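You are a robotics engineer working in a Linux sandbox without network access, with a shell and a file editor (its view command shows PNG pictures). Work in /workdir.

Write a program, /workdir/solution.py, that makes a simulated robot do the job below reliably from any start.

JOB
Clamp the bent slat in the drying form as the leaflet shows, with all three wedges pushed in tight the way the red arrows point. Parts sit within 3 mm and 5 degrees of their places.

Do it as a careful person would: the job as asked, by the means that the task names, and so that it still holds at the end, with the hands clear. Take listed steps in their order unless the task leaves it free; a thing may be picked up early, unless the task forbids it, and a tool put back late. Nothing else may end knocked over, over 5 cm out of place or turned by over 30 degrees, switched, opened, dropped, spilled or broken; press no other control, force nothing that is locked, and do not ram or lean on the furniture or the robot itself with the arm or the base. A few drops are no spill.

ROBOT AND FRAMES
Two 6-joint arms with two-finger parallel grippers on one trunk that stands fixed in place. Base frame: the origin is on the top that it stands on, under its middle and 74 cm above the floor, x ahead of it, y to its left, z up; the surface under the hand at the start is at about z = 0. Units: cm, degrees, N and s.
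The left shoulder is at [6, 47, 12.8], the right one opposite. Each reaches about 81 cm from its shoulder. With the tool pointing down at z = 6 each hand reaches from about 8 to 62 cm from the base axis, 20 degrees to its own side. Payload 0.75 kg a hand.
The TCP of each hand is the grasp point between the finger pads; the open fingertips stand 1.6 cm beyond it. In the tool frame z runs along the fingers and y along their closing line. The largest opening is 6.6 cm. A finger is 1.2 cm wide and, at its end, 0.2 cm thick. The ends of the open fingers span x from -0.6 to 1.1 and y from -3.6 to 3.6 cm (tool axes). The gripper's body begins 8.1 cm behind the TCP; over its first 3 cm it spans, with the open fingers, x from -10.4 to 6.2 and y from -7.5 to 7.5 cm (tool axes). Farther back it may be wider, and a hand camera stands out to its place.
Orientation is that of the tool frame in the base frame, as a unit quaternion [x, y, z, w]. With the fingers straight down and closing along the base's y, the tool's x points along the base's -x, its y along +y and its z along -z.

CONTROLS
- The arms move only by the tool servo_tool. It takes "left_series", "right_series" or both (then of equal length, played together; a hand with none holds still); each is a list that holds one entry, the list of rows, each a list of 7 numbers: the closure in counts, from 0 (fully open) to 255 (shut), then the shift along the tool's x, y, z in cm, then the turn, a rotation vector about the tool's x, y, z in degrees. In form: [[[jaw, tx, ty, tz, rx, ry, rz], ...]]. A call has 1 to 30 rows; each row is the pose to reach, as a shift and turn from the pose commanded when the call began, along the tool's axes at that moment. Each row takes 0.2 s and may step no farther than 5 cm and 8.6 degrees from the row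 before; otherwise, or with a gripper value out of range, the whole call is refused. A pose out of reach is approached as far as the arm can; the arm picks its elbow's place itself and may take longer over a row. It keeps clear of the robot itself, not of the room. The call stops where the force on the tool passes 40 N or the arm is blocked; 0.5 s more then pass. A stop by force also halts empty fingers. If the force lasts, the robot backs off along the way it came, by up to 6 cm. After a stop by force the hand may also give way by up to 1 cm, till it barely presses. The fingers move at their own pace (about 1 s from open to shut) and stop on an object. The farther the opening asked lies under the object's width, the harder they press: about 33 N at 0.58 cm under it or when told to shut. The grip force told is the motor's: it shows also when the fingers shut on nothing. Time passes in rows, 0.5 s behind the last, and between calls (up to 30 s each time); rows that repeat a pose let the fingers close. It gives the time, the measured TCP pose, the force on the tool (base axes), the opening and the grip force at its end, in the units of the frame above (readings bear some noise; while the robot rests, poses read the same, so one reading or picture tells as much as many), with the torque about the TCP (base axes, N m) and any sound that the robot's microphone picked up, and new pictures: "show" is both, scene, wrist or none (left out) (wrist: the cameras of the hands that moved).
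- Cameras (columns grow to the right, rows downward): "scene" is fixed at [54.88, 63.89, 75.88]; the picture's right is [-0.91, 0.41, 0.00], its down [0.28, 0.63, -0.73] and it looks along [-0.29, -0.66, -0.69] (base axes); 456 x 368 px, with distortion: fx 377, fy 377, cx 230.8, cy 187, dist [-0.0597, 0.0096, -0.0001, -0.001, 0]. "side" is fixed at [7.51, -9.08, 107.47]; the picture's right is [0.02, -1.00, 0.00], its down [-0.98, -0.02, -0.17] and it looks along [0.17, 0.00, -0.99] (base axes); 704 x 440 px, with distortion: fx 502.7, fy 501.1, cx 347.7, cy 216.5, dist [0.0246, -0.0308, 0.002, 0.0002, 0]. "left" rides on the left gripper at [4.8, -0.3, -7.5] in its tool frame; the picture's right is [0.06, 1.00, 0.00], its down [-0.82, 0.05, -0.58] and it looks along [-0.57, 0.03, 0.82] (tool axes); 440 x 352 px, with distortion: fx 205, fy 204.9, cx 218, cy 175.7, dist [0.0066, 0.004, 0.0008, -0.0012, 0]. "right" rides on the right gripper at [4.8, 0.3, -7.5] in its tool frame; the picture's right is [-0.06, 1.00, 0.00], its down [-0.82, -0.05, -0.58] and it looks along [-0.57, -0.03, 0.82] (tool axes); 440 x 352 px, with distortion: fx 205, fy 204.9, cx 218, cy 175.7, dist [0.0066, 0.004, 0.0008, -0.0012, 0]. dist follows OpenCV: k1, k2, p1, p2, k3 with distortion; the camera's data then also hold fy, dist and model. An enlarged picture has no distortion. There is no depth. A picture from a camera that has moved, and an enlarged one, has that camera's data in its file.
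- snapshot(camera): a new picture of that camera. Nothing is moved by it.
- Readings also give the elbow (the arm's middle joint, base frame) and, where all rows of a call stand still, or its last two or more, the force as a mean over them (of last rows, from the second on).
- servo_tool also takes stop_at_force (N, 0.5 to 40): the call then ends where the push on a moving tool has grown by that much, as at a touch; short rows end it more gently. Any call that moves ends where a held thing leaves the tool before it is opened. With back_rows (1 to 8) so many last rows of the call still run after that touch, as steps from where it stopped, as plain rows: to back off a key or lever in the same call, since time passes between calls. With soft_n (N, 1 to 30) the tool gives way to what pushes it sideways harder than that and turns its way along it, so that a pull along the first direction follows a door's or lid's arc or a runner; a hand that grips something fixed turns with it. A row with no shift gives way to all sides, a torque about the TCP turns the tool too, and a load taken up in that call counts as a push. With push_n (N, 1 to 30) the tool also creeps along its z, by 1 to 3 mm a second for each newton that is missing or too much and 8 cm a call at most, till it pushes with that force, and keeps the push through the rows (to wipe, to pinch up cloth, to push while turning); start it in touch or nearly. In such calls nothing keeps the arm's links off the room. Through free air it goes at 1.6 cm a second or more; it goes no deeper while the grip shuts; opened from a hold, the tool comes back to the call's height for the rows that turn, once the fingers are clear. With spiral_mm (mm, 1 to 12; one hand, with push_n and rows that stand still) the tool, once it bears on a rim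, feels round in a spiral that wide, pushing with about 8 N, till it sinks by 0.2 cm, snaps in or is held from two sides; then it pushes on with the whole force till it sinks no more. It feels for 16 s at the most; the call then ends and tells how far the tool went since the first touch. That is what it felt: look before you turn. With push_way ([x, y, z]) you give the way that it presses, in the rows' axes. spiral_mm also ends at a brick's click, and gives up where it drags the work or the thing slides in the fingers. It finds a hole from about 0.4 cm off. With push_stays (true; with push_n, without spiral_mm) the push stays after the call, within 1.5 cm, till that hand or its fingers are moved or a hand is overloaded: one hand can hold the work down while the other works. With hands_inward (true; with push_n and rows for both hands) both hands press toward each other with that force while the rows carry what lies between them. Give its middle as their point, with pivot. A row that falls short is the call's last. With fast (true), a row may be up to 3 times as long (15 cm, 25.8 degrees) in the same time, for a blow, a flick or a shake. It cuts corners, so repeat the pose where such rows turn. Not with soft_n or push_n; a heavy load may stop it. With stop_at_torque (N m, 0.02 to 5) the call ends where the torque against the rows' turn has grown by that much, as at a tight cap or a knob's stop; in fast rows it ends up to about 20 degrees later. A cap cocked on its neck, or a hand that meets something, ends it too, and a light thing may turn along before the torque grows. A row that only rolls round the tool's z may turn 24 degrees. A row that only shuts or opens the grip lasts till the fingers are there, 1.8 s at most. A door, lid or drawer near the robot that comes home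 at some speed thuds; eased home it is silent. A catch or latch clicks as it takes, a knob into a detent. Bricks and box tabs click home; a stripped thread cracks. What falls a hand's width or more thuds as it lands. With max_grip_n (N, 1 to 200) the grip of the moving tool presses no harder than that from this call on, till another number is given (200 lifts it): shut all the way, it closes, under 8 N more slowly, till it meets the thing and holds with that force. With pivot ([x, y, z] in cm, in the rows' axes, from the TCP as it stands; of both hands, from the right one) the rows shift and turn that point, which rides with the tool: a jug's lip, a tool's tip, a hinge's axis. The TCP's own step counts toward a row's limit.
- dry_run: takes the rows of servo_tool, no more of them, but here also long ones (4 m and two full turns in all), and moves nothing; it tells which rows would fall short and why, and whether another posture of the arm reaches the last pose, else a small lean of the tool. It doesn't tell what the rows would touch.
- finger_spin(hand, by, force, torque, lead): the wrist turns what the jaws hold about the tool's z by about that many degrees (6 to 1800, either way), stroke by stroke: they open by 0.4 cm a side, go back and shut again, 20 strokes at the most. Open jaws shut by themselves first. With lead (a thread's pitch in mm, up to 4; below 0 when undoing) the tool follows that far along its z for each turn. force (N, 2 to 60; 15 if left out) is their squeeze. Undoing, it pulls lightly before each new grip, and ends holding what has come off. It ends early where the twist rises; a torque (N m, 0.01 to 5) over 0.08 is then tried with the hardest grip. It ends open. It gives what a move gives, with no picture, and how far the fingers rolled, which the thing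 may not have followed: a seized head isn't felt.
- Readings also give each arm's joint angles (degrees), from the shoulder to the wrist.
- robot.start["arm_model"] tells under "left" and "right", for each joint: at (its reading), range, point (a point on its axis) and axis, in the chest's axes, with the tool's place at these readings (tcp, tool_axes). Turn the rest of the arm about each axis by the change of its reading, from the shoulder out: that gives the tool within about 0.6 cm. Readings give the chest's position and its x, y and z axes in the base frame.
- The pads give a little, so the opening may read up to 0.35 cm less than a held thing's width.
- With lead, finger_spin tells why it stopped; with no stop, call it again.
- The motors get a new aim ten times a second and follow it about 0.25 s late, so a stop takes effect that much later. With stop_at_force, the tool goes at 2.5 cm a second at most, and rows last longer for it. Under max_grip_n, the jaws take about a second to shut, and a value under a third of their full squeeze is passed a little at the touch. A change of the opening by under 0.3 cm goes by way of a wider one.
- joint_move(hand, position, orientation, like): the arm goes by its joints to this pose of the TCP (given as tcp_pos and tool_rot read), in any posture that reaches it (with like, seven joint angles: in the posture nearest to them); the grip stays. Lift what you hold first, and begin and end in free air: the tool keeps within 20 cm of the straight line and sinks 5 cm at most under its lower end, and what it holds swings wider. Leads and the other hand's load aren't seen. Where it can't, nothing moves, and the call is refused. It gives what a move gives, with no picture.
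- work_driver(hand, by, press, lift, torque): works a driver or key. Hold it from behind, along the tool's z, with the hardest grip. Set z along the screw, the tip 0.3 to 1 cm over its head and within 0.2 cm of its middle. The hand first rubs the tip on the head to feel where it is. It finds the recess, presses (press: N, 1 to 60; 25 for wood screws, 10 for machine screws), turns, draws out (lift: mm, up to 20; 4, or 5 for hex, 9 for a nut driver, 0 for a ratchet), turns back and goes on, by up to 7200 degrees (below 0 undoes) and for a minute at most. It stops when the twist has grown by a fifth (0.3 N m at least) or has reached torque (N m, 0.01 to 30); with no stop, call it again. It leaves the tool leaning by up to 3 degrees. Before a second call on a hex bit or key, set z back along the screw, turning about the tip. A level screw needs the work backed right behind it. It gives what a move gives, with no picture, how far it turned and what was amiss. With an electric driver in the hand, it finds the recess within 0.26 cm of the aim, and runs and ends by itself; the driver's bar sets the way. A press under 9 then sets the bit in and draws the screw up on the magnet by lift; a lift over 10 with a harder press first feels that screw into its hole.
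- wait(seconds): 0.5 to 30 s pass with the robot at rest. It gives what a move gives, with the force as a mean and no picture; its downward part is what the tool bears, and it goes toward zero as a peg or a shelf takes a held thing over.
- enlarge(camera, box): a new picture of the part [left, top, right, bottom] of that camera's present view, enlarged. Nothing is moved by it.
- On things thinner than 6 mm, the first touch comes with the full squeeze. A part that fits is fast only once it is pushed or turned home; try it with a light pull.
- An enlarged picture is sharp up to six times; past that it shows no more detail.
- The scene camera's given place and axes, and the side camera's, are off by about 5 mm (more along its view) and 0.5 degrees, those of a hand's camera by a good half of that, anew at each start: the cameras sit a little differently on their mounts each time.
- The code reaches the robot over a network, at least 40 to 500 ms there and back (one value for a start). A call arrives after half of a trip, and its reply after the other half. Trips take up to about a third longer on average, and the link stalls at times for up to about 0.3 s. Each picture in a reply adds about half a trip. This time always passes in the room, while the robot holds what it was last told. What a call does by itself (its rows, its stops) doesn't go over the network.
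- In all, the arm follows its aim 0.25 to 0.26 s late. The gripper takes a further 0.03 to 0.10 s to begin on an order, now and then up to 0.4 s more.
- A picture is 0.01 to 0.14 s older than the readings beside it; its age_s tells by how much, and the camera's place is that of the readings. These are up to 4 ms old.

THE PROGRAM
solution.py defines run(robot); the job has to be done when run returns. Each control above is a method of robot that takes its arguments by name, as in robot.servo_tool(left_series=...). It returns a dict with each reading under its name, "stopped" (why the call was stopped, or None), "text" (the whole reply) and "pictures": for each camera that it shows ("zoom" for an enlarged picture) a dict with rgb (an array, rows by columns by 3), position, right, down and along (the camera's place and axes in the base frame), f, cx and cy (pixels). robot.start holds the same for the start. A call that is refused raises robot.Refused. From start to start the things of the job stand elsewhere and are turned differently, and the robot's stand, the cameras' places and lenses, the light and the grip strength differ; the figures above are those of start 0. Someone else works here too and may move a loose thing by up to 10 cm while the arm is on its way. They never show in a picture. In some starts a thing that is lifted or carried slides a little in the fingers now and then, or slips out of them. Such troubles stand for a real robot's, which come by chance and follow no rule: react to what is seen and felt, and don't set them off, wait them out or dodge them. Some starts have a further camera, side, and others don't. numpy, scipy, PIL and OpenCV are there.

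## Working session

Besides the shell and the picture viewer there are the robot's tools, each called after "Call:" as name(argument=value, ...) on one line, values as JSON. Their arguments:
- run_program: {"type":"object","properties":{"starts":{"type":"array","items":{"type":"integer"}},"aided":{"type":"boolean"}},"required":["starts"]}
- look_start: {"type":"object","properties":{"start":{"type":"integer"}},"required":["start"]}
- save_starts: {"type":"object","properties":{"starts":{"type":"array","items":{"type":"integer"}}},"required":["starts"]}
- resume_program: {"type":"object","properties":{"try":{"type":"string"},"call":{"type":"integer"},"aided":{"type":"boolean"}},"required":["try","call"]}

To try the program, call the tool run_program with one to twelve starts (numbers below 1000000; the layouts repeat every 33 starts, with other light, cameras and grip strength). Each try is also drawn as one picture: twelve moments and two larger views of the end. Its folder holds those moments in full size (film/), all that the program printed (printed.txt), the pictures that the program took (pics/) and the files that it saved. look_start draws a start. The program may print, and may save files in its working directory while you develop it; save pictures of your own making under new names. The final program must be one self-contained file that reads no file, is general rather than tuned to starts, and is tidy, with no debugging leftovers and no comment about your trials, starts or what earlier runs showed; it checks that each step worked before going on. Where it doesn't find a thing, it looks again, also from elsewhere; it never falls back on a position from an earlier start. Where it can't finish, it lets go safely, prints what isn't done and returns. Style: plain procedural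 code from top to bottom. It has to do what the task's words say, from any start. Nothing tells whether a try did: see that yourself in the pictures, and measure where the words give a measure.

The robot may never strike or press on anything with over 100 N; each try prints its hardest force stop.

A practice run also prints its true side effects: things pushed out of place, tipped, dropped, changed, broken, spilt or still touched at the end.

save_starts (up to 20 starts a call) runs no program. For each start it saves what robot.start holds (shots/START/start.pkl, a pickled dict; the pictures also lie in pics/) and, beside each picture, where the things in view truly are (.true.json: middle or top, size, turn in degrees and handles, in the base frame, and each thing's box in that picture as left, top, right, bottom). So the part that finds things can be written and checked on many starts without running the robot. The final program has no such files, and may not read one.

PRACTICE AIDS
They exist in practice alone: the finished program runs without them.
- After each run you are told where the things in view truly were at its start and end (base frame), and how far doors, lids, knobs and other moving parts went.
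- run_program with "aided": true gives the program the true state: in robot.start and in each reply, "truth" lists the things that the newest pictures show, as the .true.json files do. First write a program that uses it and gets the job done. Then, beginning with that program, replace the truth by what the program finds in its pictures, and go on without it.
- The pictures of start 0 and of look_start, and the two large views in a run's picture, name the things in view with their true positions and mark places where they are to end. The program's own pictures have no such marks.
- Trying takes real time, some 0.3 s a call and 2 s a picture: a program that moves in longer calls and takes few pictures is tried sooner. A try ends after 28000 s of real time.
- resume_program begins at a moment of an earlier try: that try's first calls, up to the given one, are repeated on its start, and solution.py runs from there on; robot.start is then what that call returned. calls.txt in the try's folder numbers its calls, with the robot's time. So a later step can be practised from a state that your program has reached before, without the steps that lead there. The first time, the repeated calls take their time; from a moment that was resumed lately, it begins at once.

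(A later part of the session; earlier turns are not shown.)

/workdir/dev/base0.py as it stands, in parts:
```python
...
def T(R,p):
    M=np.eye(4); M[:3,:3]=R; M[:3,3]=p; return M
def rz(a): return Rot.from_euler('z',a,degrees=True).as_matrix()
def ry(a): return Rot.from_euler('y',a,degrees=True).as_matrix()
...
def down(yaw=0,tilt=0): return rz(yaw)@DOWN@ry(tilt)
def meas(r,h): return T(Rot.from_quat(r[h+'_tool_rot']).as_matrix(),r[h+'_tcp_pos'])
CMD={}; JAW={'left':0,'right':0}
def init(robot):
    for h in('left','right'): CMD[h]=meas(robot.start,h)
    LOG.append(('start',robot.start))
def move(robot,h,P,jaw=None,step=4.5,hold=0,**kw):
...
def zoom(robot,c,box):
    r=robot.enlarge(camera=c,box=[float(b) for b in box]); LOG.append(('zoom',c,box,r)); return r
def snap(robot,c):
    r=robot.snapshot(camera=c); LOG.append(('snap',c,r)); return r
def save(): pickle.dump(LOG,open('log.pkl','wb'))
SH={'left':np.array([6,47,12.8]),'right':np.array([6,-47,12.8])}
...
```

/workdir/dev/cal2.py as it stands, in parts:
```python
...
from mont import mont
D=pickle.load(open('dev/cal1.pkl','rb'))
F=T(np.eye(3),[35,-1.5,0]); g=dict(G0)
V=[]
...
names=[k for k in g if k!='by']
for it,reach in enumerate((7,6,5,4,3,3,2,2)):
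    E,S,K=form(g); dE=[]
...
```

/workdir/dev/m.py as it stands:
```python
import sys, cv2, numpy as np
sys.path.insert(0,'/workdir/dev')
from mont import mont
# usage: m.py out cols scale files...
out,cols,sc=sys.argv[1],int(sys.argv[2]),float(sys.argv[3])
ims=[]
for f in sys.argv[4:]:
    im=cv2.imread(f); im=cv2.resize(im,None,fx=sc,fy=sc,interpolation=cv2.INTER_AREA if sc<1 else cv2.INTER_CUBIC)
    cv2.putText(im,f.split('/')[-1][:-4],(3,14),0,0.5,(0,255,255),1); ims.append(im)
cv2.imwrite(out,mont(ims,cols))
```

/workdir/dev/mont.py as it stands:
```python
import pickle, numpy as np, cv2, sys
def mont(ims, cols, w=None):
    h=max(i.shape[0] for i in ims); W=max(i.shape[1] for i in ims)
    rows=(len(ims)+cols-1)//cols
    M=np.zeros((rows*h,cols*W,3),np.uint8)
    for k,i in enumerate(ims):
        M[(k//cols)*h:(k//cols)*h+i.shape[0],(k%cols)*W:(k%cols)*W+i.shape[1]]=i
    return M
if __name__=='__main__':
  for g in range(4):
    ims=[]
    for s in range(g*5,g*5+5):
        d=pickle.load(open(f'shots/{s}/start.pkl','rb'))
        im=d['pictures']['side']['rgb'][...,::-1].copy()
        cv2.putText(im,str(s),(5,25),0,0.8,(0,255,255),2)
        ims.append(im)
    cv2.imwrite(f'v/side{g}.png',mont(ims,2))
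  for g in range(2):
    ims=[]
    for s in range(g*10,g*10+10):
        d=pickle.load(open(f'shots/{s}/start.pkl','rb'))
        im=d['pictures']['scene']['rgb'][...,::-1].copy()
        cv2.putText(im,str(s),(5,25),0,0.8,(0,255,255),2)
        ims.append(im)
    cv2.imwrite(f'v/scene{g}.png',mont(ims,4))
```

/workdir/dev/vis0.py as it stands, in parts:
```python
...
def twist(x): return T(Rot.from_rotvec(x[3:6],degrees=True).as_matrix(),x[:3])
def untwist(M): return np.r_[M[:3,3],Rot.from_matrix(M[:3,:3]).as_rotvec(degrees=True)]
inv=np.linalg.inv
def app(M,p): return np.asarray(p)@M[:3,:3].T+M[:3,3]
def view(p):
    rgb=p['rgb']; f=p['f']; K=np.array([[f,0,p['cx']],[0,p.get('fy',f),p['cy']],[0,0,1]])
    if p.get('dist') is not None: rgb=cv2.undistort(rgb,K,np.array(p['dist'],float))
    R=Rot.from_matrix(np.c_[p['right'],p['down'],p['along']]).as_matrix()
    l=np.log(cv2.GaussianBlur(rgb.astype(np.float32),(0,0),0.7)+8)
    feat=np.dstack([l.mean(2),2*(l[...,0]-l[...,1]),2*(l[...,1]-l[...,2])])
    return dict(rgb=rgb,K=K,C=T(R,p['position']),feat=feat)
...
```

View /workdir/v/a.png

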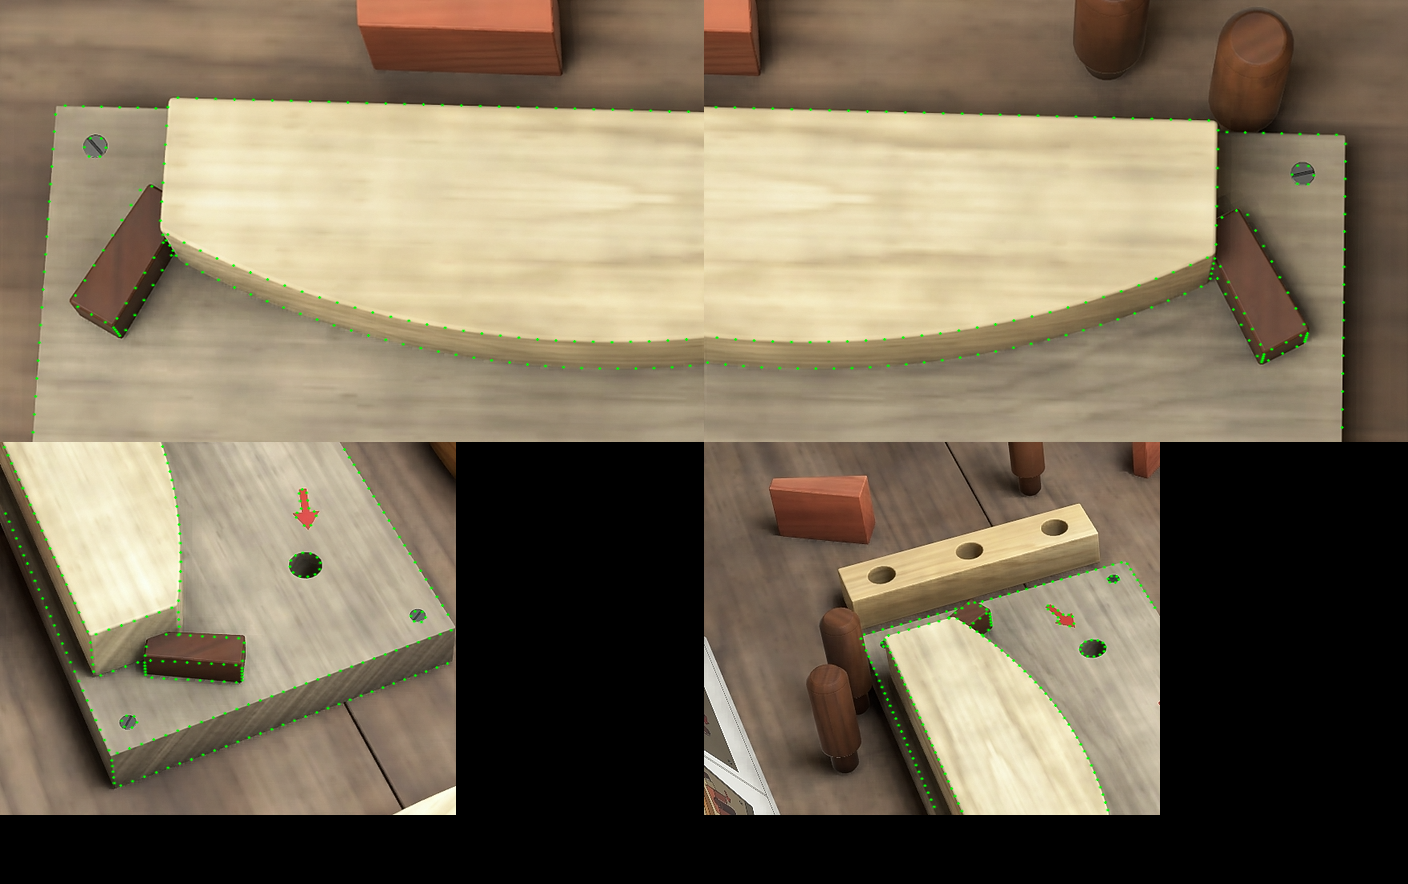

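```bash
cd /workdir; sed -i "s/^F=T(np.eye(3),\[35,-1.5,0\]); g=dict(G0)/F=T(np.eye(3),[35,-1.5,0]); g=dict(G0); g.update({'bx': 8.976, 'bz': 2.743, 'fb': 8.228, 'fy': 13.615, 'ax': 0.562, 'R': 30.096, 'fz': 6.0, 'sa': 27.486, 's0': 28.63, 's1': 33.254, 'st': 1.564, 'sz': 4.75, 'h0x': -3.816, 'h0y': 11.412, 'h1x': -5.661, 'h1y': 0.249, 'h2x': -3.986, 'h2y': -10.933, 'hr': 0.777, 'scx': 7.574, 'scy': 16.616, 'scr': 0.357, 'ar': 36.721, 'a0': 4.79, 'a1': 3.213, 'a2': 2.022, 'aw': 0.198, 'ah': 0.694, 'aa': 17.949})/; s/enumerate((7,6,5,4,3,3,2,2))/enumerate((3,3,3,2,2,2))/; s/^D=pickle.load(open('dev\/cal1.pkl','rb'))/D=pickle.load(open('dev\/cal2.pkl','rb'))[1]/" dev/cal2.py; python3 dev/cal2.py | tail -2
cat > dev/cal3.py <<'EOF'
import sys; sys.path.insert(0,'dev')
from vis0 import *
from base0 import SH
from scipy.optimize import least_squares
g,D=pickle.load(open('dev/cal2.pkl','rb'))
def chain(h,q):
    s=1 if h=='right' else -1
    R1=rz(s*q[0]); el=SH[h]+R1@ry(q[1]+11.25)@[0,0,30.6]; Rf=R1@ry(q[1]+q[3]); w=el+Rf@[0,0,30]
    R5=Rf@rz(s*q[4]); R=R5@ry(q[5])@rz(s*q[6])
    ax=np.array([[0,0,1],R1[:,1],R1[:,1],Rf[:,2],R5[:,1],R[:,2]]); pt=np.array([SH[h],SH[h],el,w,w,w])
    return ax,pt,T(R,w+R[:,2]*20)
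def torques(ax,pt,P):
    ms=[(0.8,(pt[0]+pt[2])/2,1),(0.7,(pt[2]+pt[3])/2,2),(0.8,app(P,[-1.0,0,-11]),5)]
    return np.array([sum(ax[j]@np.cross(c-pt[j],[0,0,-m*9.81])/100 for m,c,last in ms if j<=last) for j in range(6)])
for run in('004_start0','004_start8'):
  for h in('left','right'):
    d=[x for x in D if x['run']==run and x['h']==h and x['kind']=='plain' and x['q']>0.85]
    Q=np.array([x['r'][h+'_joint angles'] for x in d])
    rows=[]
    for x,q in zip(d,Q):
        ax,pt,Pf=chain(h,q); P=meas(x['r'],h); C=view(x['pic'])['C']; rows.append((ax,pt,P,C,x['M'],torques(ax,pt,P),untwist(inv(P)@Pf)))
    print(run,h,len(d),'fk diff mean',np.mean([r[6] for r in rows],0),'sd',np.std([r[6] for r in rows],0))
    def res(x,mode):
        F=T(rz(x[2]),[35+x[0],-1.5+x[1],x[3]]); o=[]
        for ax,pt,P,C,M,tq,_ in rows:
            dq=x[4:10]+x[16:22]*tq*(mode>=1)+x[22:28]*np.tanh(tq/0.03)*(mode>=2); A=np.eye(4)
            for j in range(6):
                R=Rot.from_rotvec(ax[j]*dq[j],degrees=True).as_matrix(); A=A@T(R,pt[j]-R@pt[j])
            Ct=A@C@twist(x[10:16]); X=inv(C)@P
            e=untwist(inv(Ct@X)@F@inv(M)@X); o+=list(e/[.1,.1,.1,.3,.3,.3])
        return np.r_[o,x[:4]/[.3,.3,.1,.05],x[4:10]/3,x[10:16]/[.3,.3,.3,.3,.3,.3],x[16:22]/5,x[22:28]/2]
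    for mode in(0,1,2):
        s=least_squares(res,np.zeros(28),args=(mode,),loss='soft_l1'); x=s.x; e=s.fun[:6*len(rows)].reshape(-1,6)*[.1,.1,.1,.3,.3,.3]
        print('  ',mode,'rms',e.std(0),'F',x[:4],'off',x[4:10],'cam',x[10:16],*(['k',x[16:22]] if mode else []),*(['b',x[22:28]] if mode>1 else []))
EOF
python3 dev/cal3.py
```

```text
5 0.9111793368553129
{'bx': 8.974, 'by': 18.0, 'bz': 2.742, 'fb': 8.226, 'fy': 13.613, 'ax': 0.563, 'R': 30.112, 'fz': 6.002, 'sa': 27.527, 's0': 28.725, 's1': 33.28, 'st': 1.506, 'sz': 4.816, 'h0x': -3.813, 'h0y': 11.411, 'h1x': -5.659, 'h1y': 0.249, 'h2x': -3.982, 'h2y': -10.933, 'hr': 0.776, 'scx': 7.572, 'scy': 16.615, 'scr': 0.356, 'ar': 36.736, 'a0': 4.79, 'a1': 3.213, 'a2': 2.023, 'aw': 0.198, 'ah': 0.694, 'aa': 17.942}
004_start0 left 22 fk diff mean [-0.01  0.01  0.02  0.01  0.04  0.06] sd [0.03 0.03 0.03 0.06 0.06 0.07]
   0 rms [0.03 0.05 0.04 0.13 0.09 0.08] F [ 0.49  0.09 -0.03 -0.01] off [-0.87  0.45  0.16  1.97 -2.65  0.22] cam [ 0.26  0.28  0.42  0.11 -0.01 -0.02]
   1 rms [0.03 0.04 0.04 0.13 0.09 0.08] F [ 0.41  0.1  -0.03 -0.01] off [-0.95  0.21  0.46  1.98 -2.66  0.14] cam [ 0.26  0.27  0.43  0.14 -0.   -0.02] k [-0.    0.02 -0.04 -0.07 -0.33  0.24]
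   2 rms [0.03 0.05 0.04 0.12 0.09 0.08] F [ 0.41  0.1  -0.03 -0.01] off [-0.94  0.16  0.38  1.98 -2.66  0.15] cam [ 0.26  0.27  0.42  0.14 -0.   -0.02] k [ 0.    0.02 -0.07 -0.12 -0.21  0.  ] b [-0.    0.07  0.17  0.01 -0.02  0.04]
004_start0 right 20 fk diff mean [ 0.    0.01  0.03 -0.    0.04 -0.06] sd [0.03 0.03 0.03 0.07 0.07 0.06]
   0 rms [0.04 0.03 0.05 0.16 0.15 0.09] F [-0.71 -0.26 -0.01 -0.  ] off [ 0.45  0.46 -0.31 -1.52  1.77 -0.75] cam [-0.22  0.05 -0.12 -0.09 -0.1  -0.05]
   1 rms [0.04 0.03 0.05 0.13 0.11 0.09] F [-0.73 -0.23 -0.01 -0.01] off [ 0.48  0.52 -1.19 -1.52  1.88 -0.72] cam [-0.21  0.02 -0.06 -0.17 -0.11 -0.06] k [ 0.   -0.    0.21  0.49  0.68  0.58]
   2 rms [0.04 0.03 0.05 0.13 0.11 0.09] F [-0.73 -0.23 -0.02 -0.01] off [ 0.48  0.37 -0.9  -1.52  1.89 -0.72] cam [-0.21  0.02 -0.06 -0.17 -0.11 -0.06] k [-0.   -0.    0.23  0.54  0.69  0.  ] b [ 0.    0.16 -0.39 -0.01 -0.    0.09]
004_start8 left 22 fk diff mean [-0.    0.    0.03 -0.    0.04  0.03] sd [0.03 0.02 0.03 0.08 0.07 0.05]
   0 rms [0.04 0.03 0.02 0.09 0.12 0.06] F [-0.07  0.23 -0.   -0.01] off [-1.03  0.48 -0.04  3.14 -0.11  0.93] cam [ 0.31  0.09 -0.14  0.27  0.22  0.12]
   1 rms [0.04 0.03 0.02 0.09 0.11 0.06] F [-0.07  0.24 -0.   -0.01] off [-1.02  0.49  0.39  3.13 -0.12  0.93] cam [ 0.31  0.09 -0.13  0.26  0.22  0.12] k [ 0.   -0.   -0.12  0.1   0.16  0.51]
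   2 rms [0.04 0.03 0.02 0.09 0.11 0.06] F [-0.06  0.24 -0.   -0.01] off [-1.02  0.35  0.34  3.13 -0.11  0.94] cam [ 0.31  0.08 -0.13  0.26  0.22  0.12] k [ 0.   -0.01 -0.15  0.07  0.37  0.01] b [ 0.    0.15  0.15  0.   -0.04  0.09]
004_start8 right 22 fk diff mean [ 0.   -0.01  0.02  0.01  0.04 -0.05] sd [0.03 0.02 0.03 0.06 0.06 0.06]
   0 rms [0.05 0.04 0.03 0.13 0.18 0.07] F [-0.16 -0.38 -0.   -0.01] off [ 1.13  0.17  0.2  -3.32 -0.45 -3.21] cam [ 0.12  0.05  0.03 -0.03 -0.22 -0.19]
   1 rms [0.05 0.04 0.03 0.13 0.17 0.07] F [-0.19 -0.4  -0.   -0.01] off [ 1.15  0.    0.47 -3.34 -0.44 -3.18] cam [ 0.12  0.03  0.06 -0.08 -0.21 -0.19] k [ 0.    0.01 -0.06  0.28  0.28 -0.31]
   2 rms [0.05 0.04 0.03 0.12 0.17 0.07] F [-0.19 -0.4  -0.   -0.01] off [ 1.15  0.    0.37 -3.34 -0.44 -3.18] cam [ 0.12  0.03  0.06 -0.08 -0.21 -0.19] k [ 0.    0.01 -0.08  0.14  0.34 -0.02] b [ 0.    0.    0.17  0.04 -0.01 -0.04]
```

```bash
cd /workdir
cat dev/base0.py > solution.py; cat >> solution.py <<'EOF'
import sys
def run(robot):
    sys.stdout=open('out.txt','w')
    init(robot)
    move(robot,'left',T(down(-30),[30,30,25]))
    h='right'
    # finger pictures against the bright board
    move(robot,h,T(down(60,-20),[27,-8,14]))
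    for j in(0,64,128,160,192,255):
        move(robot,h,CMD[h],jaw=j,hold=4,show='wrist')
        zoom(robot,h,[110,88,330,264])
    # views of the closed / open right hand from the left hand and fixed cameras
    move(robot,h,T(down(0,0),[27,-8,14]),jaw=128)
    move(robot,'left',T(down(-90,50),[27,13,14]),show='wrist')
    zoom(robot,'left',[130,88,350,264])
    move(robot,h,T(down(90,0),[27,-8,14]))
    snap(robot,'left'); zoom(robot,'left',[130,88,350,264])
    move(robot,'left',T(down(-30),[30,30,25]))
    # servo tests
    P=T(down(60,0),[29,-2,16]); move(robot,h,P); P=T(down(60,0),[29,-2,11]); move(robot,h,P)
    for ax in range(3):
        print('axis',ax)
        for d in[.1]*6+[-.1]*10:
            P=P.copy(); P[ax,3]+=d; move(robot,h,P)
    print(robot.dry_run(right_series=[[[128,0,0,1,0,0,0]]]))
    print(robot.dry_run(right_series=[[[128,0,0,1,0,0,0],[128,-100,0,1,0,0,0]]]))
    move(robot,h,P,jaw=255,hold=4)
    move(robot,h,T(down(60,0),[31,-6,7]))
    r=move(robot,h,T(down(60,0),[31,-6,2]),step=0.5,stop_at_force=6); print(r['text'])
    r=robot.wait(seconds=0.5); print(r['text'])
    r=robot.servo_tool(right_series=[[[255,0,0,-3,0,0,0]]]); print(r['text'])
    r=robot.servo_tool(right_series=[[[255,0,0,1.5,0,0,0]]]); print(r['text'])
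    r=robot.servo_tool(right_series=[[[255,0,0,0,0,0,0]]*10],push_n=10); print(r['text'])
    r=robot.servo_tool(right_series=[[[255,0,0,-3,0,0,0]]]); print(r['text'])
    r=robot.joint_move(hand=h,position=[28,-25,22],orientation=[0,1,0,0]); CMD[h]=T(down(0),[28,-25,22])
    # parts from close by
    for R,p in[(down(0,-20),[41,-34,12]),(down(60,10),[40,-38,9]),(down(-60,10),[40,-30,10]),(down(120,-10),[43,-35,9]),(down(0,20),[23,-32.7,11]),(down(90,10),[28,-36,11]),(down(-90,-25),[28.2,-32.7,13])]:
        move(robot,h,T(R,p),jaw=0,hold=1,show='wrist'); zoom(robot,h,[130,20,310,164])
    for R,p in[(down(-60,-20),[38,30,20]),(down(20,-20),[38,30,18]),(down(-90,-25),[20,8,22]),(down(0,-25),[18,7,22]),(down(-90,0),[18,14,12])]:
        move(robot,'left',T(R,p),jaw=0,hold=1,show='wrist')
    save(); sys.stdout.flush()
EOF
```

```text
(no output)
```

Call:
run_program(starts=[0])

```text
start 0: the program ran to its end; ended at 142 s after 101 calls; force stops 0; side effects: none; picture: runs/005_start0/film.png
truly, at the start (base frame, cm): bent slat middle [18.2, 4.5, 2.6], turned 92.0 degrees; curved clamping block middle [41.2, 29.2, 1.5], turned 21.0 degrees; bench dog middle [45.4, -16.2, 3.8], turned 171.0 degrees; wedge middle [18.1, -33.1, 2.1], turned -138.0 degrees; bench dog middle [28.2, -32.7, 3.8], turned 45.0 degrees; wedge middle [42.7, -34.1, 2.1], turned 153.0 degrees; bench dog middle [47.3, -11.7, 3.8], turned 113.0 degrees; wedge middle [47.4, 3.3, 2.1], turned -85.0 degrees; dog stand middle [35.0, -25.0, 1.3], turned -90.0 degrees; leaflet middle [61.4, -4.6, 13.3], turned -88.0 degrees
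truly, at the end (base frame, cm): bent slat middle [18.2, 4.5, 2.6], turned 92.0 degrees; curved clamping block middle [41.2, 29.2, 1.5], turned 21.0 degrees; bench dog middle [45.4, -16.2, 3.8], turned 171.0 degrees; wedge middle [18.1, -33.1, 2.1], turned -138.0 degrees; bench dog middle [28.2, -32.7, 3.8], turned 45.0 degrees; wedge middle [42.7, -34.1, 2.1], turned 153.0 degrees; bench dog middle [47.3, -11.7, 3.8], turned 113.0 degrees; wedge middle [47.4, 3.3, 2.1], turned -85.0 degrees; dog stand middle [35.0, -25.0, 1.3], turned -90.0 degrees; leaflet middle [61.4, -4.6, 13.3], turned -88.0 degrees
```

```bash
cd /workdir; grep -v "^left_\|^chest\|elbow\|torque\|grasp_f\|grip_w\|tool_rot\|joint" runs/005_start0/out.txt | cut -c1-420 | sed 's/ None$//; s/right t [0-9.]* cmd//' | head -100; ls runs/005_start0/pics/*.png | xargs -n1 basename | tr '\n' ' '
```

```text
left t 2.1 cmd [30. 30. 25.] err [ 0.17 -0.01 -0.13] [-0.3  0.1  0.3] F [4.1, -2.6, 2.4] w 6.6
 [27. -8. 14.] err [ 0.04 -0.2   0.23] [-0.2 -0.3 -0.1] F [-0.5, -0.8, 1.9] w 6.58
 [27. -8. 14.] err [ 0.07 -0.12  0.18] [-0.1 -0.3 -0.1] F [-0.2, -0.3, 1.5] w 6.58
 [27. -8. 14.] err [ 0.06 -0.12 -0.02] [-0.3 -0.1 -0.1] F [-2.1, -3.2, -0.7] w 4.89
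 [27. -8. 14.] err [ 0.06 -0.12 -0.03] [-0.4 -0.1 -0.1] F [0.0, -0.3, 1.3] w 3.31
 [27. -8. 14.] err [ 0.06 -0.12 -0.05] [-0.4 -0.1 -0.1] F [-0.6, -2.2, 0.3] w 2.51
 [27. -8. 14.] err [ 0.06 -0.12 -0.06] [-0.4 -0.1 -0.1] F [0.3, -0.2, -0.4] w 1.59
 [27. -8. 14.] err [ 0.11 -0.14 -0.05] [-0.5 -0.4 -0.1] F [-0.8, -2.4, -1.9] w 0.0
 [27. -8. 14.] err [ 0.   -0.12 -0.18] [-0.6 -0.3  0.3] F [-3.4, -5.4, -2.2] w 3.3
left t 24.9 cmd [27. 13. 14.] err [0.12 1.38 1.11] [-4.2 -2.4  4.9] F [-2.4, 4.6, -0.1] w 6.6
 [27. -8. 14.] err [ 0.01 -0.07 -0.13] [ -0.3  -0.5 -76.1] F [-1.0, -4.2, -0.8] w 3.3
left t 30.4 cmd [30. 30. 25.] err [-1.47  2.28 -0.28] [-4.1 -2.   4.2] F [2.1, -0.9, 1.8] w 6.6
 [29. -2. 16.] err [ 4.21 -6.65 -0.18] [ -0.5  -0.4 -75.6] F [-3.3, -6.6, -1.8] w 3.3
 [29. -2. 11.] err [ 4.42 -6.39  0.45] [  0.   -0.3 -75.5] F [0.4, 0.9, 2.2] w 3.3
axis 0
 [29.1 -2.  11. ] err [ 4.27 -6.44  0.27] [ -0.2  -0.4 -75.6] F [0.5, 1.7, 1.3] w 3.3
 [29.2 -2.  11. ] err [ 4.24 -6.56  0.16] [ -0.4  -0.4 -75.6] F [1.1, 2.1, 1.5] w 3.3
 [29.3 -2.  11. ] err [ 4.08 -6.66 -0.01] [ -0.5  -0.3 -75.7] F [2.3, 3.7, 2.4] w 3.3
 [29.4 -2.  11. ] err [ 4.08 -6.75 -0.06] [ -0.5  -0.3 -75.8] F [0.5, 2.1, 1.9] w 3.3
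 [29.5 -2.  11. ] err [ 4.   -6.89 -0.18] [ -0.7  -0.4 -75.8] F [2.8, 3.5, 0.7] w 3.3
 [29.6 -2.  11. ] err [ 3.94 -6.94 -0.25] [ -0.8  -0.3 -75.8] F [2.2, 4.5, 1.0] w 3.3
 [29.5 -2.  11. ] err [ 4.03 -6.96 -0.27] [ -0.8  -0.3 -75.8] F [2.0, 2.2, 1.1] w 3.3
 [29.4 -2.  11. ] err [ 4.12 -6.97 -0.27] [ -0.8  -0.3 -75.8] F [0.1, -1.2, 0.1] w 3.3
 [29.3 -2.  11. ] err [ 4.2  -6.95 -0.27] [ -0.8  -0.3 -75.7] F [0.7, -0.4, 0.3] w 3.3
 [29.2 -2.  11. ] err [ 4.28 -6.92 -0.26] [ -0.8  -0.3 -75.7] F [-1.4, -2.8, -0.5] w 3.3
 [29.1 -2.  11. ] err [ 4.38 -6.8  -0.18] [ -0.6  -0.4 -75.7] F [-3.6, -5.2, -1.7] w 3.3
 [29. -2. 11.] err [ 4.47 -6.73 -0.08] [ -0.5  -0.3 -75.7] F [-3.0, -6.2, -1.6] w 3.3
 [28.9 -2.  11. ] err [ 4.48 -6.59 -0.08] [ -0.5  -0.3 -75.7] F [-3.0, -5.0, -1.5] w 3.3
 [28.8 -2.  11. ] err [ 4.57 -6.48 -0.1 ] [ -0.5  -0.3 -75.7] F [-4.0, -5.9, -1.1] w 3.3
 [28.7 -2.  11. ] err [ 4.65 -6.45 -0.1 ] [ -0.5  -0.3 -75.7] F [-3.4, -5.3, -0.8] w 3.3
 [28.6 -2.  11. ] err [ 4.76 -6.32 -0.13] [ -0.5  -0.3 -75.7] F [-4.8, -5.5, -1.1] w 3.3
axis 1
 [28.6 -1.9 11. ] err [ 4.77 -6.4  -0.12] [ -0.5  -0.3 -75.7] F [-3.7, -5.5, 0.0] w 3.3
 [28.6 -1.8 11. ] err [ 4.85 -6.38 -0.1 ] [ -0.5  -0.3 -75.7] F [-4.5, -5.7, -1.3] w 3.3
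 [28.6 -1.7 11. ] err [ 4.87 -6.43 -0.17] [ -0.5  -0.3 -75.7] F [-3.9, -5.6, -2.6] w 3.3
 [28.6 -1.6 11. ] err [ 4.96 -6.47 -0.08] [ -0.5  -0.3 -75.7] F [-5.2, -5.7, -1.3] w 3.3
 [28.6 -1.5 11. ] err [ 5.01 -6.52 -0.12] [ -0.4  -0.2 -75.8] F [-3.8, -5.3, -1.6] w 3.3
 [28.6 -1.4 11. ] err [ 5.09 -6.58 -0.13] [ -0.4  -0.2 -75.8] F [-3.6, -5.4, -1.8] w 3.3
 [28.6 -1.5 11. ] err [ 5.12 -6.52 -0.11] [ -0.5  -0.3 -75.8] F [-2.5, -4.7, -1.7] w 3.3
 [28.6 -1.6 11. ] err [ 5.12 -6.41 -0.11] [ -0.5  -0.3 -75.8] F [0.2, 0.2, 0.4] w 3.3
 [28.6 -1.7 11. ] err [ 5.12 -6.31 -0.11] [ -0.5  -0.3 -75.8] F [1.4, 1.1, 0.7] w 3.3
 [28.6 -1.8 11. ] err [ 5.11 -6.21 -0.13] [ -0.5  -0.3 -75.8] F [2.3, 3.3, 2.2] w 3.3
 [28.6 -1.9 11. ] err [ 4.99 -6.11 -0.26] [ -0.7  -0.3 -75.7] F [3.5, 3.5, 1.8] w 3.3
 [28.6 -2.  11. ] err [ 4.89 -6.06 -0.4 ] [ -0.9  -0.4 -75.7] F [3.4, 4.6, 1.1] w 3.3
 [28.6 -2.1 11. ] err [ 4.73 -5.99 -0.59] [ -1.2  -0.4 -75.6] F [3.4, 5.0, 1.2] w 3.3
 [28.6 -2.2 11. ] err [ 4.66 -5.97 -0.74] [ -1.4  -0.4 -75.6] F [4.8, 6.8, -0.1] w 3.3
 [28.6 -2.3 11. ] err [ 4.47 -5.88 -0.95] [ -1.5  -0.4 -75.8] F [5.2, 7.3, 0.4] w 3.3
 [28.6 -2.4 11. ] err [ 4.39 -5.77 -0.96] [ -1.5  -0.4 -75.8] F [4.9, 6.6, 0.0] w 3.3
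axis 2
 [28.6 -2.4 11.1] err [ 4.38 -5.77 -1.05] [ -1.5  -0.4 -75.8] F [4.3, 5.9, 0.1] w 3.3
 [28.6 -2.4 11.2] err [ 4.37 -5.78 -1.12] [ -1.4  -0.4 -75.8] F [4.0, 4.9, -2.0] w 3.3
 [28.6 -2.4 11.3] err [ 4.37 -5.8  -1.17] [ -1.3  -0.5 -75.8] F [2.8, 4.1, -1.2] w 3.3
 [28.6 -2.4 11.4] err [ 4.31 -5.86 -1.19] [ -1.5  -0.4 -75.8] F [2.3, 2.6, -2.4] w 3.3
 [28.6 -2.4 11.5] err [ 4.28 -5.9  -1.26] [ -1.7  -0.4 -75.8] F [1.3, 1.1, -2.8] w 3.3
 [28.6 -2.4 11.6] err [ 4.29 -5.86 -1.29] [ -1.6  -0.4 -75.8] F [2.8, 2.9, -2.4] w 3.3
 [28.6 -2.4 11.5] err [ 4.29 -5.87 -1.15] [ -1.6  -0.4 -75.6] F [0.3, 0.2, -2.7] w 3.3
 [28.6 -2.4 11.4] err [ 4.28 -5.89 -1.04] [ -1.6  -0.4 -75.6] F [0.9, 1.6, -3.2] w 3.3
 [28.6 -2.4 11.3] err [ 4.29 -5.88 -0.9 ] [ -1.5  -0.4 -75.6] F [1.9, 2.6, -0.8] w 3.3
 [28.6 -2.4 11.2] err [ 4.34 -5.81 -0.78] [ -1.3  -0.5 -75.6] F [4.1, 3.9, 0.2] w 3.3
 [28.6 -2.4 11.1] err [ 4.35 -5.79 -0.68] [ -1.2  -0.4 -75.7] F [3.3, 3.9, -0.1] w 3.3
 [28.6 -2.4 11. ] err [ 4.37 -5.76 -0.63] [ -1.   -0.4 -75.7] F [3.7, 4.7, 0.9] w 3.3
 [28.6 -2.4 10.9] err [ 4.38 -5.75 -0.58] [ -0.9  -0.4 -75.7] F [4.4, 5.2, 1.6] w 3.3
 [28.6 -2.4 10.8] err [ 4.38 -5.75 -0.49] [ -0.9  -0.4 -75.7] F [2.7, 3.5, 0.8] w 3.3
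 [28.6 -2.4 10.7] err [ 4.4  -5.72 -0.41] [ -0.7  -0.4 -75.6] F [3.2, 4.7, 1.7] w 3.3
 [28.6 -2.4 10.6] err [ 4.35 -5.75 -0.48] [ -0.7  -0.4 -75.6] F [3.1, 4.9, 0.6] w 3.3
{'stopped': None, 'text': 'every row is in reach', 'every row is in reach': '', 'pictures': {}}
 [28.6 -2.4 10.6] err [ 4.36 -5.78 -0.49] [ -0.7  -0.4 -75.6] F [2.5, 3.7, 0.8] w 0.0
 [31. -6.  7.] err [-0.95 -5.3  -0.68] [ -1.1  -0.5 -75.7] F [3.4, 5.8, -0.1] w 0.0
 [31. -6.  2.] err [-1.06 -5.46  2.54] [ -0.3  -0.5 -75.6] F [-1.5, -3.0, -1.0] w 0.0 stopped in row 8 (right hand): the force on the tool changed by as much as was asked; the commanded pose now lies on the row's line, as far along as the tool got
time_s: 86.1
right_tcp_pos: [29.94, -11.46, 4.54]
right_contact_force: [-1.5, -3.0, -1.0]
stopped in row 8 (right hand): the force on the tool changed by as much as was asked; the commanded pose now lies on the row's line, as far along as the tool got
time_s: 87.4
right_tcp_pos: [29.95, -11.45, 4.55]
right_contact_force: [-0.6, -2.0, 0.0]
right_mean force: [-1.17, -2.17, -0.17]
time_s: 88.3
right_tcp_pos: [29.8, -11.69, 6.55]
right_contact_force: [-1.1, 0.0, -3.6]
time_s: 89.3
right_tcp_pos: [30.08, -11.28, 6.4]
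right_contact_force: [1.0, 1.6, 1.7]
time_s: 92.1
right_tcp_pos: [30.09, -11.26, 4.53]
right_contact_force: [-0.9, -0.5, 10.7]
right_mean force: [-0.29, -0.9, 8.64]
time_s: 93.0
right_tcp_pos: [29.82, -11.66, 5.73]
right_contact_force: [0.1, 0.3, -3.7]
 [ 41. -34.  12.] err [-0.12  0.05 -0.19] [ 0.1  0.5 -0.3] F [-0.1, -0.3, 2.4] w 6.57
 [ 40. -38.   9.] err [-0.39 -0.13 -0.54] [-0.1  0.8 -0.3] F [-5.0, -1.8, -0.5] w 6.57
 [ 40. -30.  10.] err [-0.05 -0.19 -1.02] [-0.6  1.6  0.2] F [5.0, 2.2, 0.0] w 6.57
 [ 43. -35.   9.] err [-0.36 -0.09 -0.54] [-0.5  1.1 -0.2] F [-5.1, -0.7, -0.4] w 6.57
 [ 23.  -32.7  11. ] err [ 0.1  -0.09 -0.4 ] [-0.3  0.3  0.2] F [4.5, 2.8, -1.4] w 6.57
 [ 28. -36.  11.] err [-0.06  0.04 -0.39] [-0.5  1.  -0.2] F [3.6, 3.7, 0.0] w 6.57
 [ 28.2 -32.7  13. ] err [-0.27 -0.23 -0.42] [-0.4  0.3  0.3] F [-2.7, -3.7, -0.9] w 6.57
left t 127.6 cmd [38. 30. 20.] err [-1.45  2.47  0.24] [-4.4 -2.1  4.2] F [-0.1, -1.4, 1.4] w 6.6
left t 130.7 cmd [38. 30. 18.] err [-1.47  2.48 -0.11] [-4.7 -1.9  4.5] F [-2.2, 3.4, -1.7] w 6.6
left t 134.6 cmd [20.  8. 22.] err [0.24 1.83 0.86] [-3.9 -2.6  4.6] F [-1.9, 2.6, -2.0] w 6.6
000_left.png 000_right.png 000_scene.png 000_side.png 003_right.png 005_zoom.png 006_right.png 007_zoom.png 008_right.png 009_zoom.png 011_right.png 012_zoom.png 013_right.png 014_zoom.png 015_right.png 017_zoom.png 019_left.png 021_zoom.png 023_left.png 024_zoom.png 099_right.png 100_zoom.png 101_right.png 103_zoom.png 104_right.png 105_zoom.png 106_right.png 108_zoom.png 109_right.png 110_zoom.png 111_right.png 113_zoom.png 114_right.png 115_zoom.png 116_left.png 118_left.png 119_left.png 121_left.png 122_left.png 
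```

```bash
cd /workdir; cat > dev/fr.py <<'EOF'
import sys; sys.path.insert(0,'dev')
from vis0 import *
from base0 import *
import base0
def ikk(h,P):
    w=P[:3,3]-20*P[:3,2]-SH[h]
    hd=np.degrees(np.arctan2(w[1],w[0])); r=np.hypot(w[0],w[1]); d=np.linalg.norm(w)
    a=np.degrees(np.arctan2(r,w[2])-np.arccos(min(1,(30.6**2+d*d-900)/(2*30.6*d))))
    b=np.degrees(np.arctan2(r-30.6*np.sin(np.radians(a)),w[2]-30.6*np.cos(np.radians(a))))
    e=Rot.from_matrix((rz(hd)@ry(b)).T@P[:3,:3]).as_euler('ZYZ',degrees=True)
    return np.array([hd,a-11.25,b-a+11.25,*e])
for run in('004_start0','004_start8'):
  L=pickle.load(open(f'runs/{run}/log.pkl','rb'))
  for h in('left','right'):
    prev=None; rows=[]
    for e in L:
        if e[0]=='move' and e[1]==h:
            P=e[2]; qm=ikk(h,meas(e[3],h)); qc=ikk(h,P)
            if prev is not None:
                D=inv(prev)@P; q0=ikk(h,prev@T(Rot.from_rotvec(Rot.from_matrix(D[:3,:3]).as_rotvec()*0.85).as_matrix(),D[:3,3]*0.85))
                rows.append((qc-qm,qc-q0))
            prev=P
    d=np.array([r[0] for r in rows]); v=np.array([r[1] for r in rows])
    print(run,h)
    for j in range(6):
        p=d[v[:,j]>0.7,j]; m=d[v[:,j]<-0.7,j]
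        print('  j',j,'+ %.2f sd %.2f n %d | - %.2f sd %.2f n %d'%(p.mean(),p.std(),len(p),m.mean(),m.std(),len(m)))
L=pickle.load(open('runs/005_start0/log.pkl','rb'))
mv=[e for e in L if e[0]=='move' and e[1]=='right']
# true command = nominal command carried along in tool axes after the shortfall
k0=[k for k,e in enumerate(mv) if abs(e[2][2,3]-16)<1e-6][0]
X=meas(mv[k0-1][3],'right')@inv(mv[k0-1][2])
q00=ikk('right',X@mv[k0+1][2])
for e in mv[k0:k0+34]:
    qc=ikk('right',X@e[2]); qm=ikk('right',meas(e[3],'right')); print(qc-q00,qm-q00)
EOF
python3 dev/fr.py; P=runs/005_start0/pics; python3 dev/m.py v/a.png 4 1 $P/003_right.png $P/008_right.png $P/015_right.png $P/012_zoom.png $P/019_left.png $P/021_zoom.png $P/100_zoom.png $P/103_zoom.png $P/108_zoom.png $P/110_zoom.png $P/113_zoom.png $P/115_zoom.png
```

```text
004_start0 left
  j 0 + -0.17 sd 0.09 n 7 | - -0.09 sd 0.11 n 8
  j 1 + 0.63 sd 0.20 n 9 | - -0.57 sd 0.24 n 6
  j 2 + 0.04 sd 0.28 n 9 | - -0.56 sd 0.35 n 9
  j 3 + 0.05 sd 0.11 n 7 | - 0.04 sd 0.30 n 10
  j 4 + 0.22 sd 0.19 n 11 | - -0.20 sd 0.20 n 5
  j 5 + 0.09 sd 0.16 n 11 | - -0.25 sd 0.33 n 11
004_start0 right
  j 0 + -0.07 sd 0.20 n 9 | - -0.15 sd 0.09 n 12
  j 1 + -0.21 sd 0.27 n 13 | - -1.31 sd 0.29 n 3
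  j 2 + 0.75 sd 0.43 n 4 | - -0.19 sd 0.39 n 14
  j 3 + 0.62 sd 0.16 n 10 | - 0.36 sd 0.14 n 9
  j 4 + -0.04 sd 0.28 n 15 | - -0.36 sd 0.25 n 4
  j 5 + 0.16 sd 0.21 n 11 | - -0.33 sd 0.21 n 10
004_start8 left
  j 0 + -0.07 sd 0.10 n 7 | - -0.08 sd 0.13 n 8
  j 1 + 0.74 sd 0.23 n 9 | - -0.62 sd 0.10 n 6
  j 2 + -0.06 sd 0.20 n 9 | - -0.67 sd 0.42 n 9
  j 3 + 0.11 sd 0.19 n 7 | - -0.04 sd 0.18 n 10
  j 4 + 0.20 sd 0.29 n 11 | - -0.12 sd 0.28 n 5
  j 5 + 0.09 sd 0.15 n 11 | - -0.22 sd 0.27 n 11
004_start8 right
  j 0 + 0.07 sd 0.18 n 9 | - -0.11 sd 0.10 n 12
  j 1 + -0.12 sd 0.39 n 13 | - -1.38 sd 0.25 n 3
  j 2 + 0.84 sd 0.33 n 4 | - 0.02 sd 0.73 n 14
  j 3 + 0.43 sd 0.12 n 10 | - 0.22 sd 0.16 n 9
  j 4 + -0.23 sd 0.47 n 15 | - -0.39 sd 0.17 n 4
  j 5 + 0.15 sd 0.20 n 11 | - -0.25 sd 0.15 n 10
[ 0.05 -1.47 -7.31  0.01  8.78 -0.02] [ 0.03 -1.68 -6.84  0.11  8.63 -0.52]
[0. 0. 0. 0. 0. 0.] [-0.04 -0.03 -1.03  0.22  0.71 -0.68]
[-0.09 -0.13  0.21 -0.   -0.08 -0.09] [ 0.02  0.04 -0.81  0.11  0.61 -0.48]
[-0.18 -0.26  0.42 -0.   -0.16 -0.18] [-0.15  0.08 -0.66  0.16  0.58 -0.67]
[-0.28 -0.39  0.62 -0.   -0.23 -0.27] [-0.18  0.04 -0.24  0.21  0.37 -0.6 ]
[-0.37 -0.52  0.83 -0.   -0.31 -0.37] [-0.35  0.03 -0.13  0.21  0.26 -0.74]
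[-0.46 -0.65  1.03 -0.   -0.39 -0.46] [-0.42  0.02  0.12  0.1   0.23 -0.79]
[-0.55 -0.77  1.23 -0.   -0.46 -0.55] [-0.54  0.06  0.2   0.2   0.16 -0.93]
[-0.46 -0.65  1.03 -0.   -0.39 -0.46] [-0.54  0.02  0.29  0.2   0.1  -0.93]
[-0.37 -0.52  0.83 -0.   -0.31 -0.37] [-0.54 -0.01  0.34  0.2   0.09 -0.93]
[-0.28 -0.39  0.62 -0.   -0.23 -0.27] [-0.51  0.    0.32  0.2   0.09 -0.91]
[-0.18 -0.26  0.42 -0.   -0.16 -0.18] [-0.46  0.02  0.27  0.2   0.12 -0.87]
[-0.09 -0.13  0.21 -0.   -0.08 -0.09] [-0.36  0.07  0.03  0.15  0.16 -0.76]
[0. 0. 0. 0. 0. 0.] [-0.32  0.06 -0.14  0.21  0.24 -0.73]
[ 0.09  0.13 -0.21  0.    0.08  0.09] [-0.14  0.18 -0.34  0.21  0.32 -0.55]
[ 0.18  0.26 -0.42  0.    0.16  0.18] [-0.05  0.36 -0.59  0.21  0.39 -0.46]
[ 0.27  0.39 -0.63  0.    0.24  0.27] [-0.01  0.38 -0.63  0.21  0.41 -0.42]
[ 0.36  0.53 -0.84  0.    0.32  0.36] [ 0.07  0.62 -0.96  0.21  0.5  -0.34]
[ 0.29  0.68 -1.09  0.    0.41  0.28] [ 0.08  0.66 -1.04  0.21  0.54 -0.34]
[ 0.21  0.83 -1.33  0.    0.51  0.2 ] [ 0.08  0.94 -1.54  0.21  0.76 -0.33]
[ 0.13  0.98 -1.58  0.    0.6   0.12] [ 0.1   1.08 -1.62  0.21  0.7  -0.32]
[ 0.05  1.13 -1.83  0.    0.7   0.04] [ 0.05  1.24 -2.07  0.21  0.98 -0.36]
[-0.03  1.28 -2.08  0.    0.79 -0.04] [ 0.01  1.33 -2.13  0.27  0.86 -0.4 ]
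[-0.11  1.44 -2.33  0.    0.89 -0.12] [-0.04  1.49 -2.38  0.27  0.94 -0.45]
[-0.03  1.28 -2.08  0.    0.79 -0.04] [-0.07  1.53 -2.47  0.21  1.11 -0.47]
[ 0.05  1.13 -1.83  0.    0.7   0.04] [-0.07  1.54 -2.5   0.21  1.12 -0.46]
[ 0.13  0.98 -1.58  0.    0.6   0.12] [-0.07  1.54 -2.5   0.21  1.12 -0.46]
[ 0.21  0.83 -1.33  0.    0.51  0.2 ] [-0.06  1.54 -2.45  0.21  1.07 -0.45]
[ 0.29  0.68 -1.09  0.    0.41  0.28] [ 0.04  1.56 -2.24  0.26  0.99 -0.38]
[ 0.36  0.53 -0.84  0.    0.32  0.36] [ 0.15  1.57 -1.97  0.16  0.92 -0.25]
[ 0.44  0.38 -0.6   0.    0.23  0.44] [ 0.29  1.6  -1.65  0.16  0.82 -0.23]
[ 0.52  0.23 -0.36  0.    0.14  0.52] [ 0.28  1.57 -1.3   0.21  0.66 -0.24]
[ 0.6   0.08 -0.12  0.    0.04  0.6 ] [ 0.48  1.51 -0.78  0.16  0.31  0.1 ]
[ 0.68 -0.07  0.13  0.   -0.05  0.68] [ 0.56  1.44 -0.65  0.16  0.25  0.18]
```

View /workdir/v/a.png

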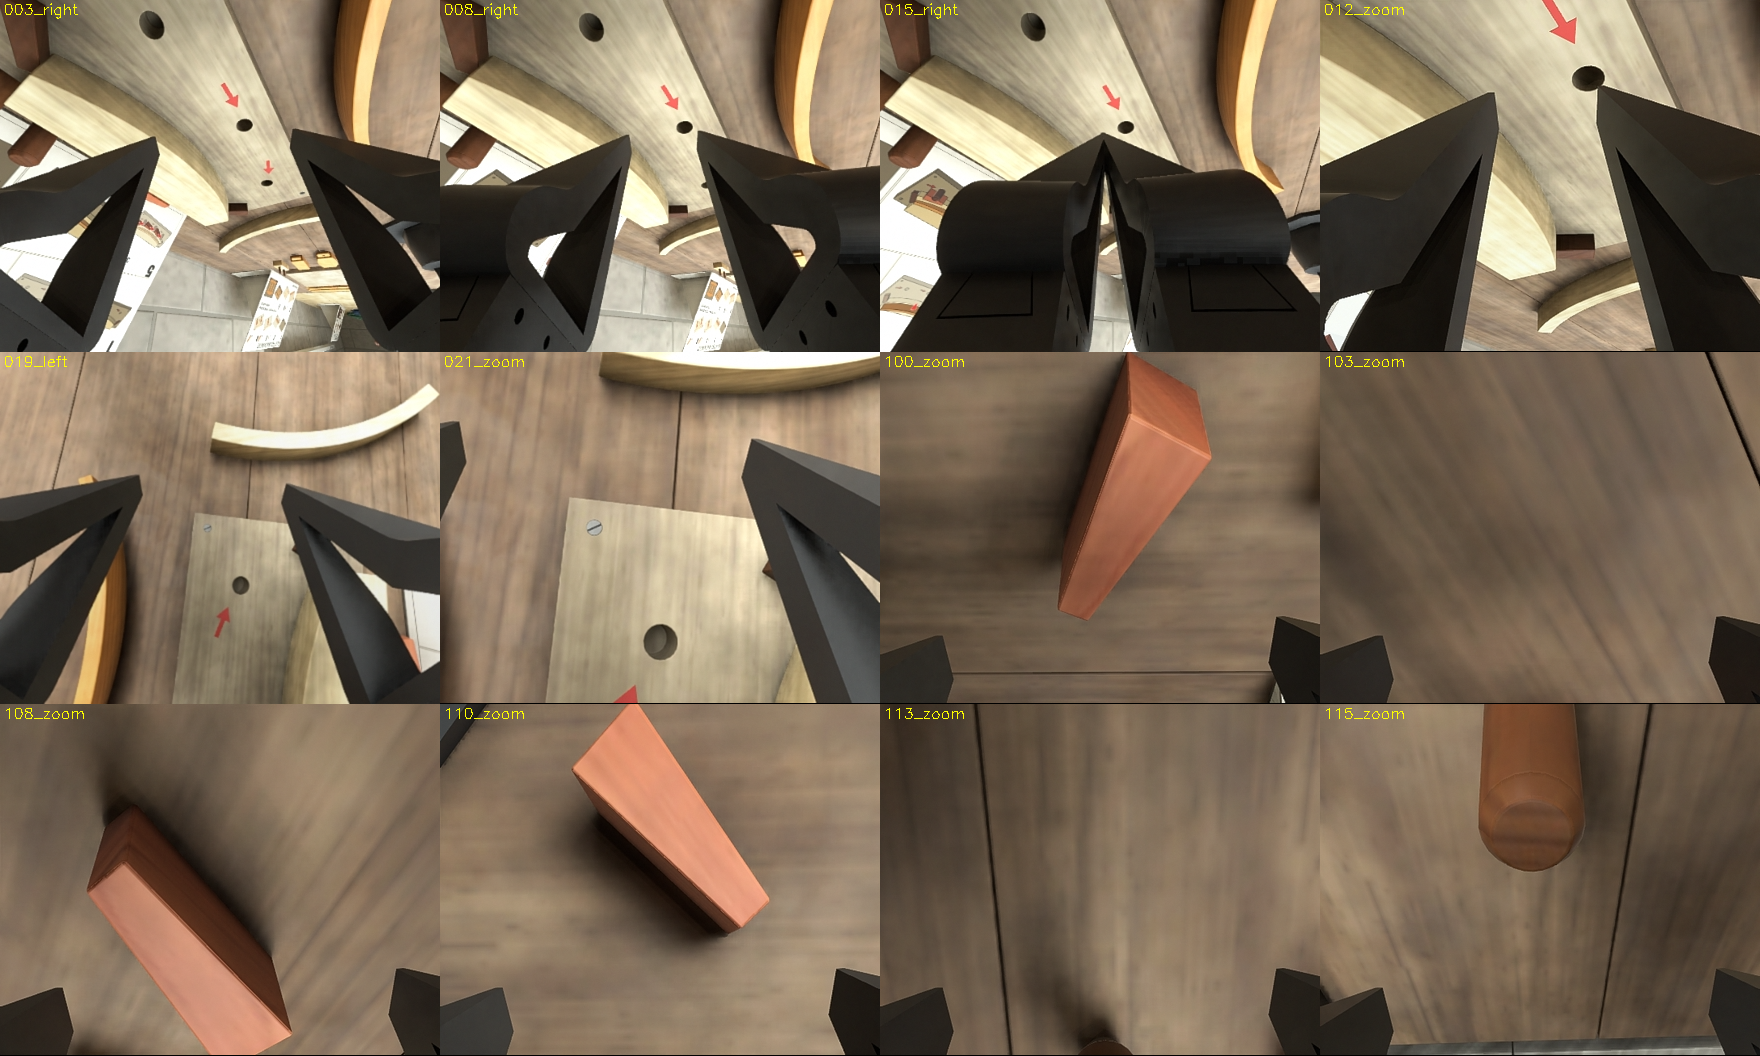

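```bash
cd /workdir; cat dev/base0.py > solution.py; cat >> solution.py <<'EOF'
import sys
def px(c,p):
    d=np.array(p)-c['position']; z=d@c['along']; return np.array([c['cx']+c['f']*(d@c['right'])/z,c['cy']+c['f']*(d@c['down'])/z])
def run(robot):
    sys.stdout=open('out.txt','w')
    init(robot)
    move(robot,'left',T(down(-30),[30,30,25]))
    h='right'; c=robot.start['pictures']['side']
    p=np.array([30,-5,30.]); 
    d=p-c['position']; d/=np.linalg.norm(d)
    z=np.array([0.45,0.89,0]); z-=d*(z@d); z/=np.linalg.norm(z)
    R=np.c_[d,np.cross(z,d),z]
    move(robot,h,T(down(60,-45),[30,-15,25]))
    for roll,jaw in[(0,0),(0,255),(90,0),(160,0)]:
        move(robot,h,T(R@rz(roll),p),jaw=jaw,hold=4)
        u=px(c,p-z*8); zoom(robot,'side',[u[0]-150,u[1]-94,u[0]+150,u[1]+94])
        u=px(c,p-z*3); zoom(robot,'side',[u[0]-80,u[1]-50,u[0]+80,u[1]+50])
    move(robot,h,T(R@rz(80),p)); move(robot,h,T(R,p))
    move(robot,h,T(down(20,-20),[26,-25,20]),jaw=0)
    for R,p in[(down(0,-35),[22,-32.7,11]),(down(90,-35),[28.2,-37,10]),(down(40,-20),[41,-20,14])]:
        move(robot,h,T(R,p),jaw=0,hold=1,show='wrist'); zoom(robot,h,[110,0,330,176])
    u=px(robot.start['pictures']['scene'],[28.2,-32.7,3.8]); zoom(robot,'scene',[u[0]-38,u[1]-30,u[0]+38,u[1]+30])
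    save(); sys.stdout.flush()
EOF
```

```text
(no output)
```

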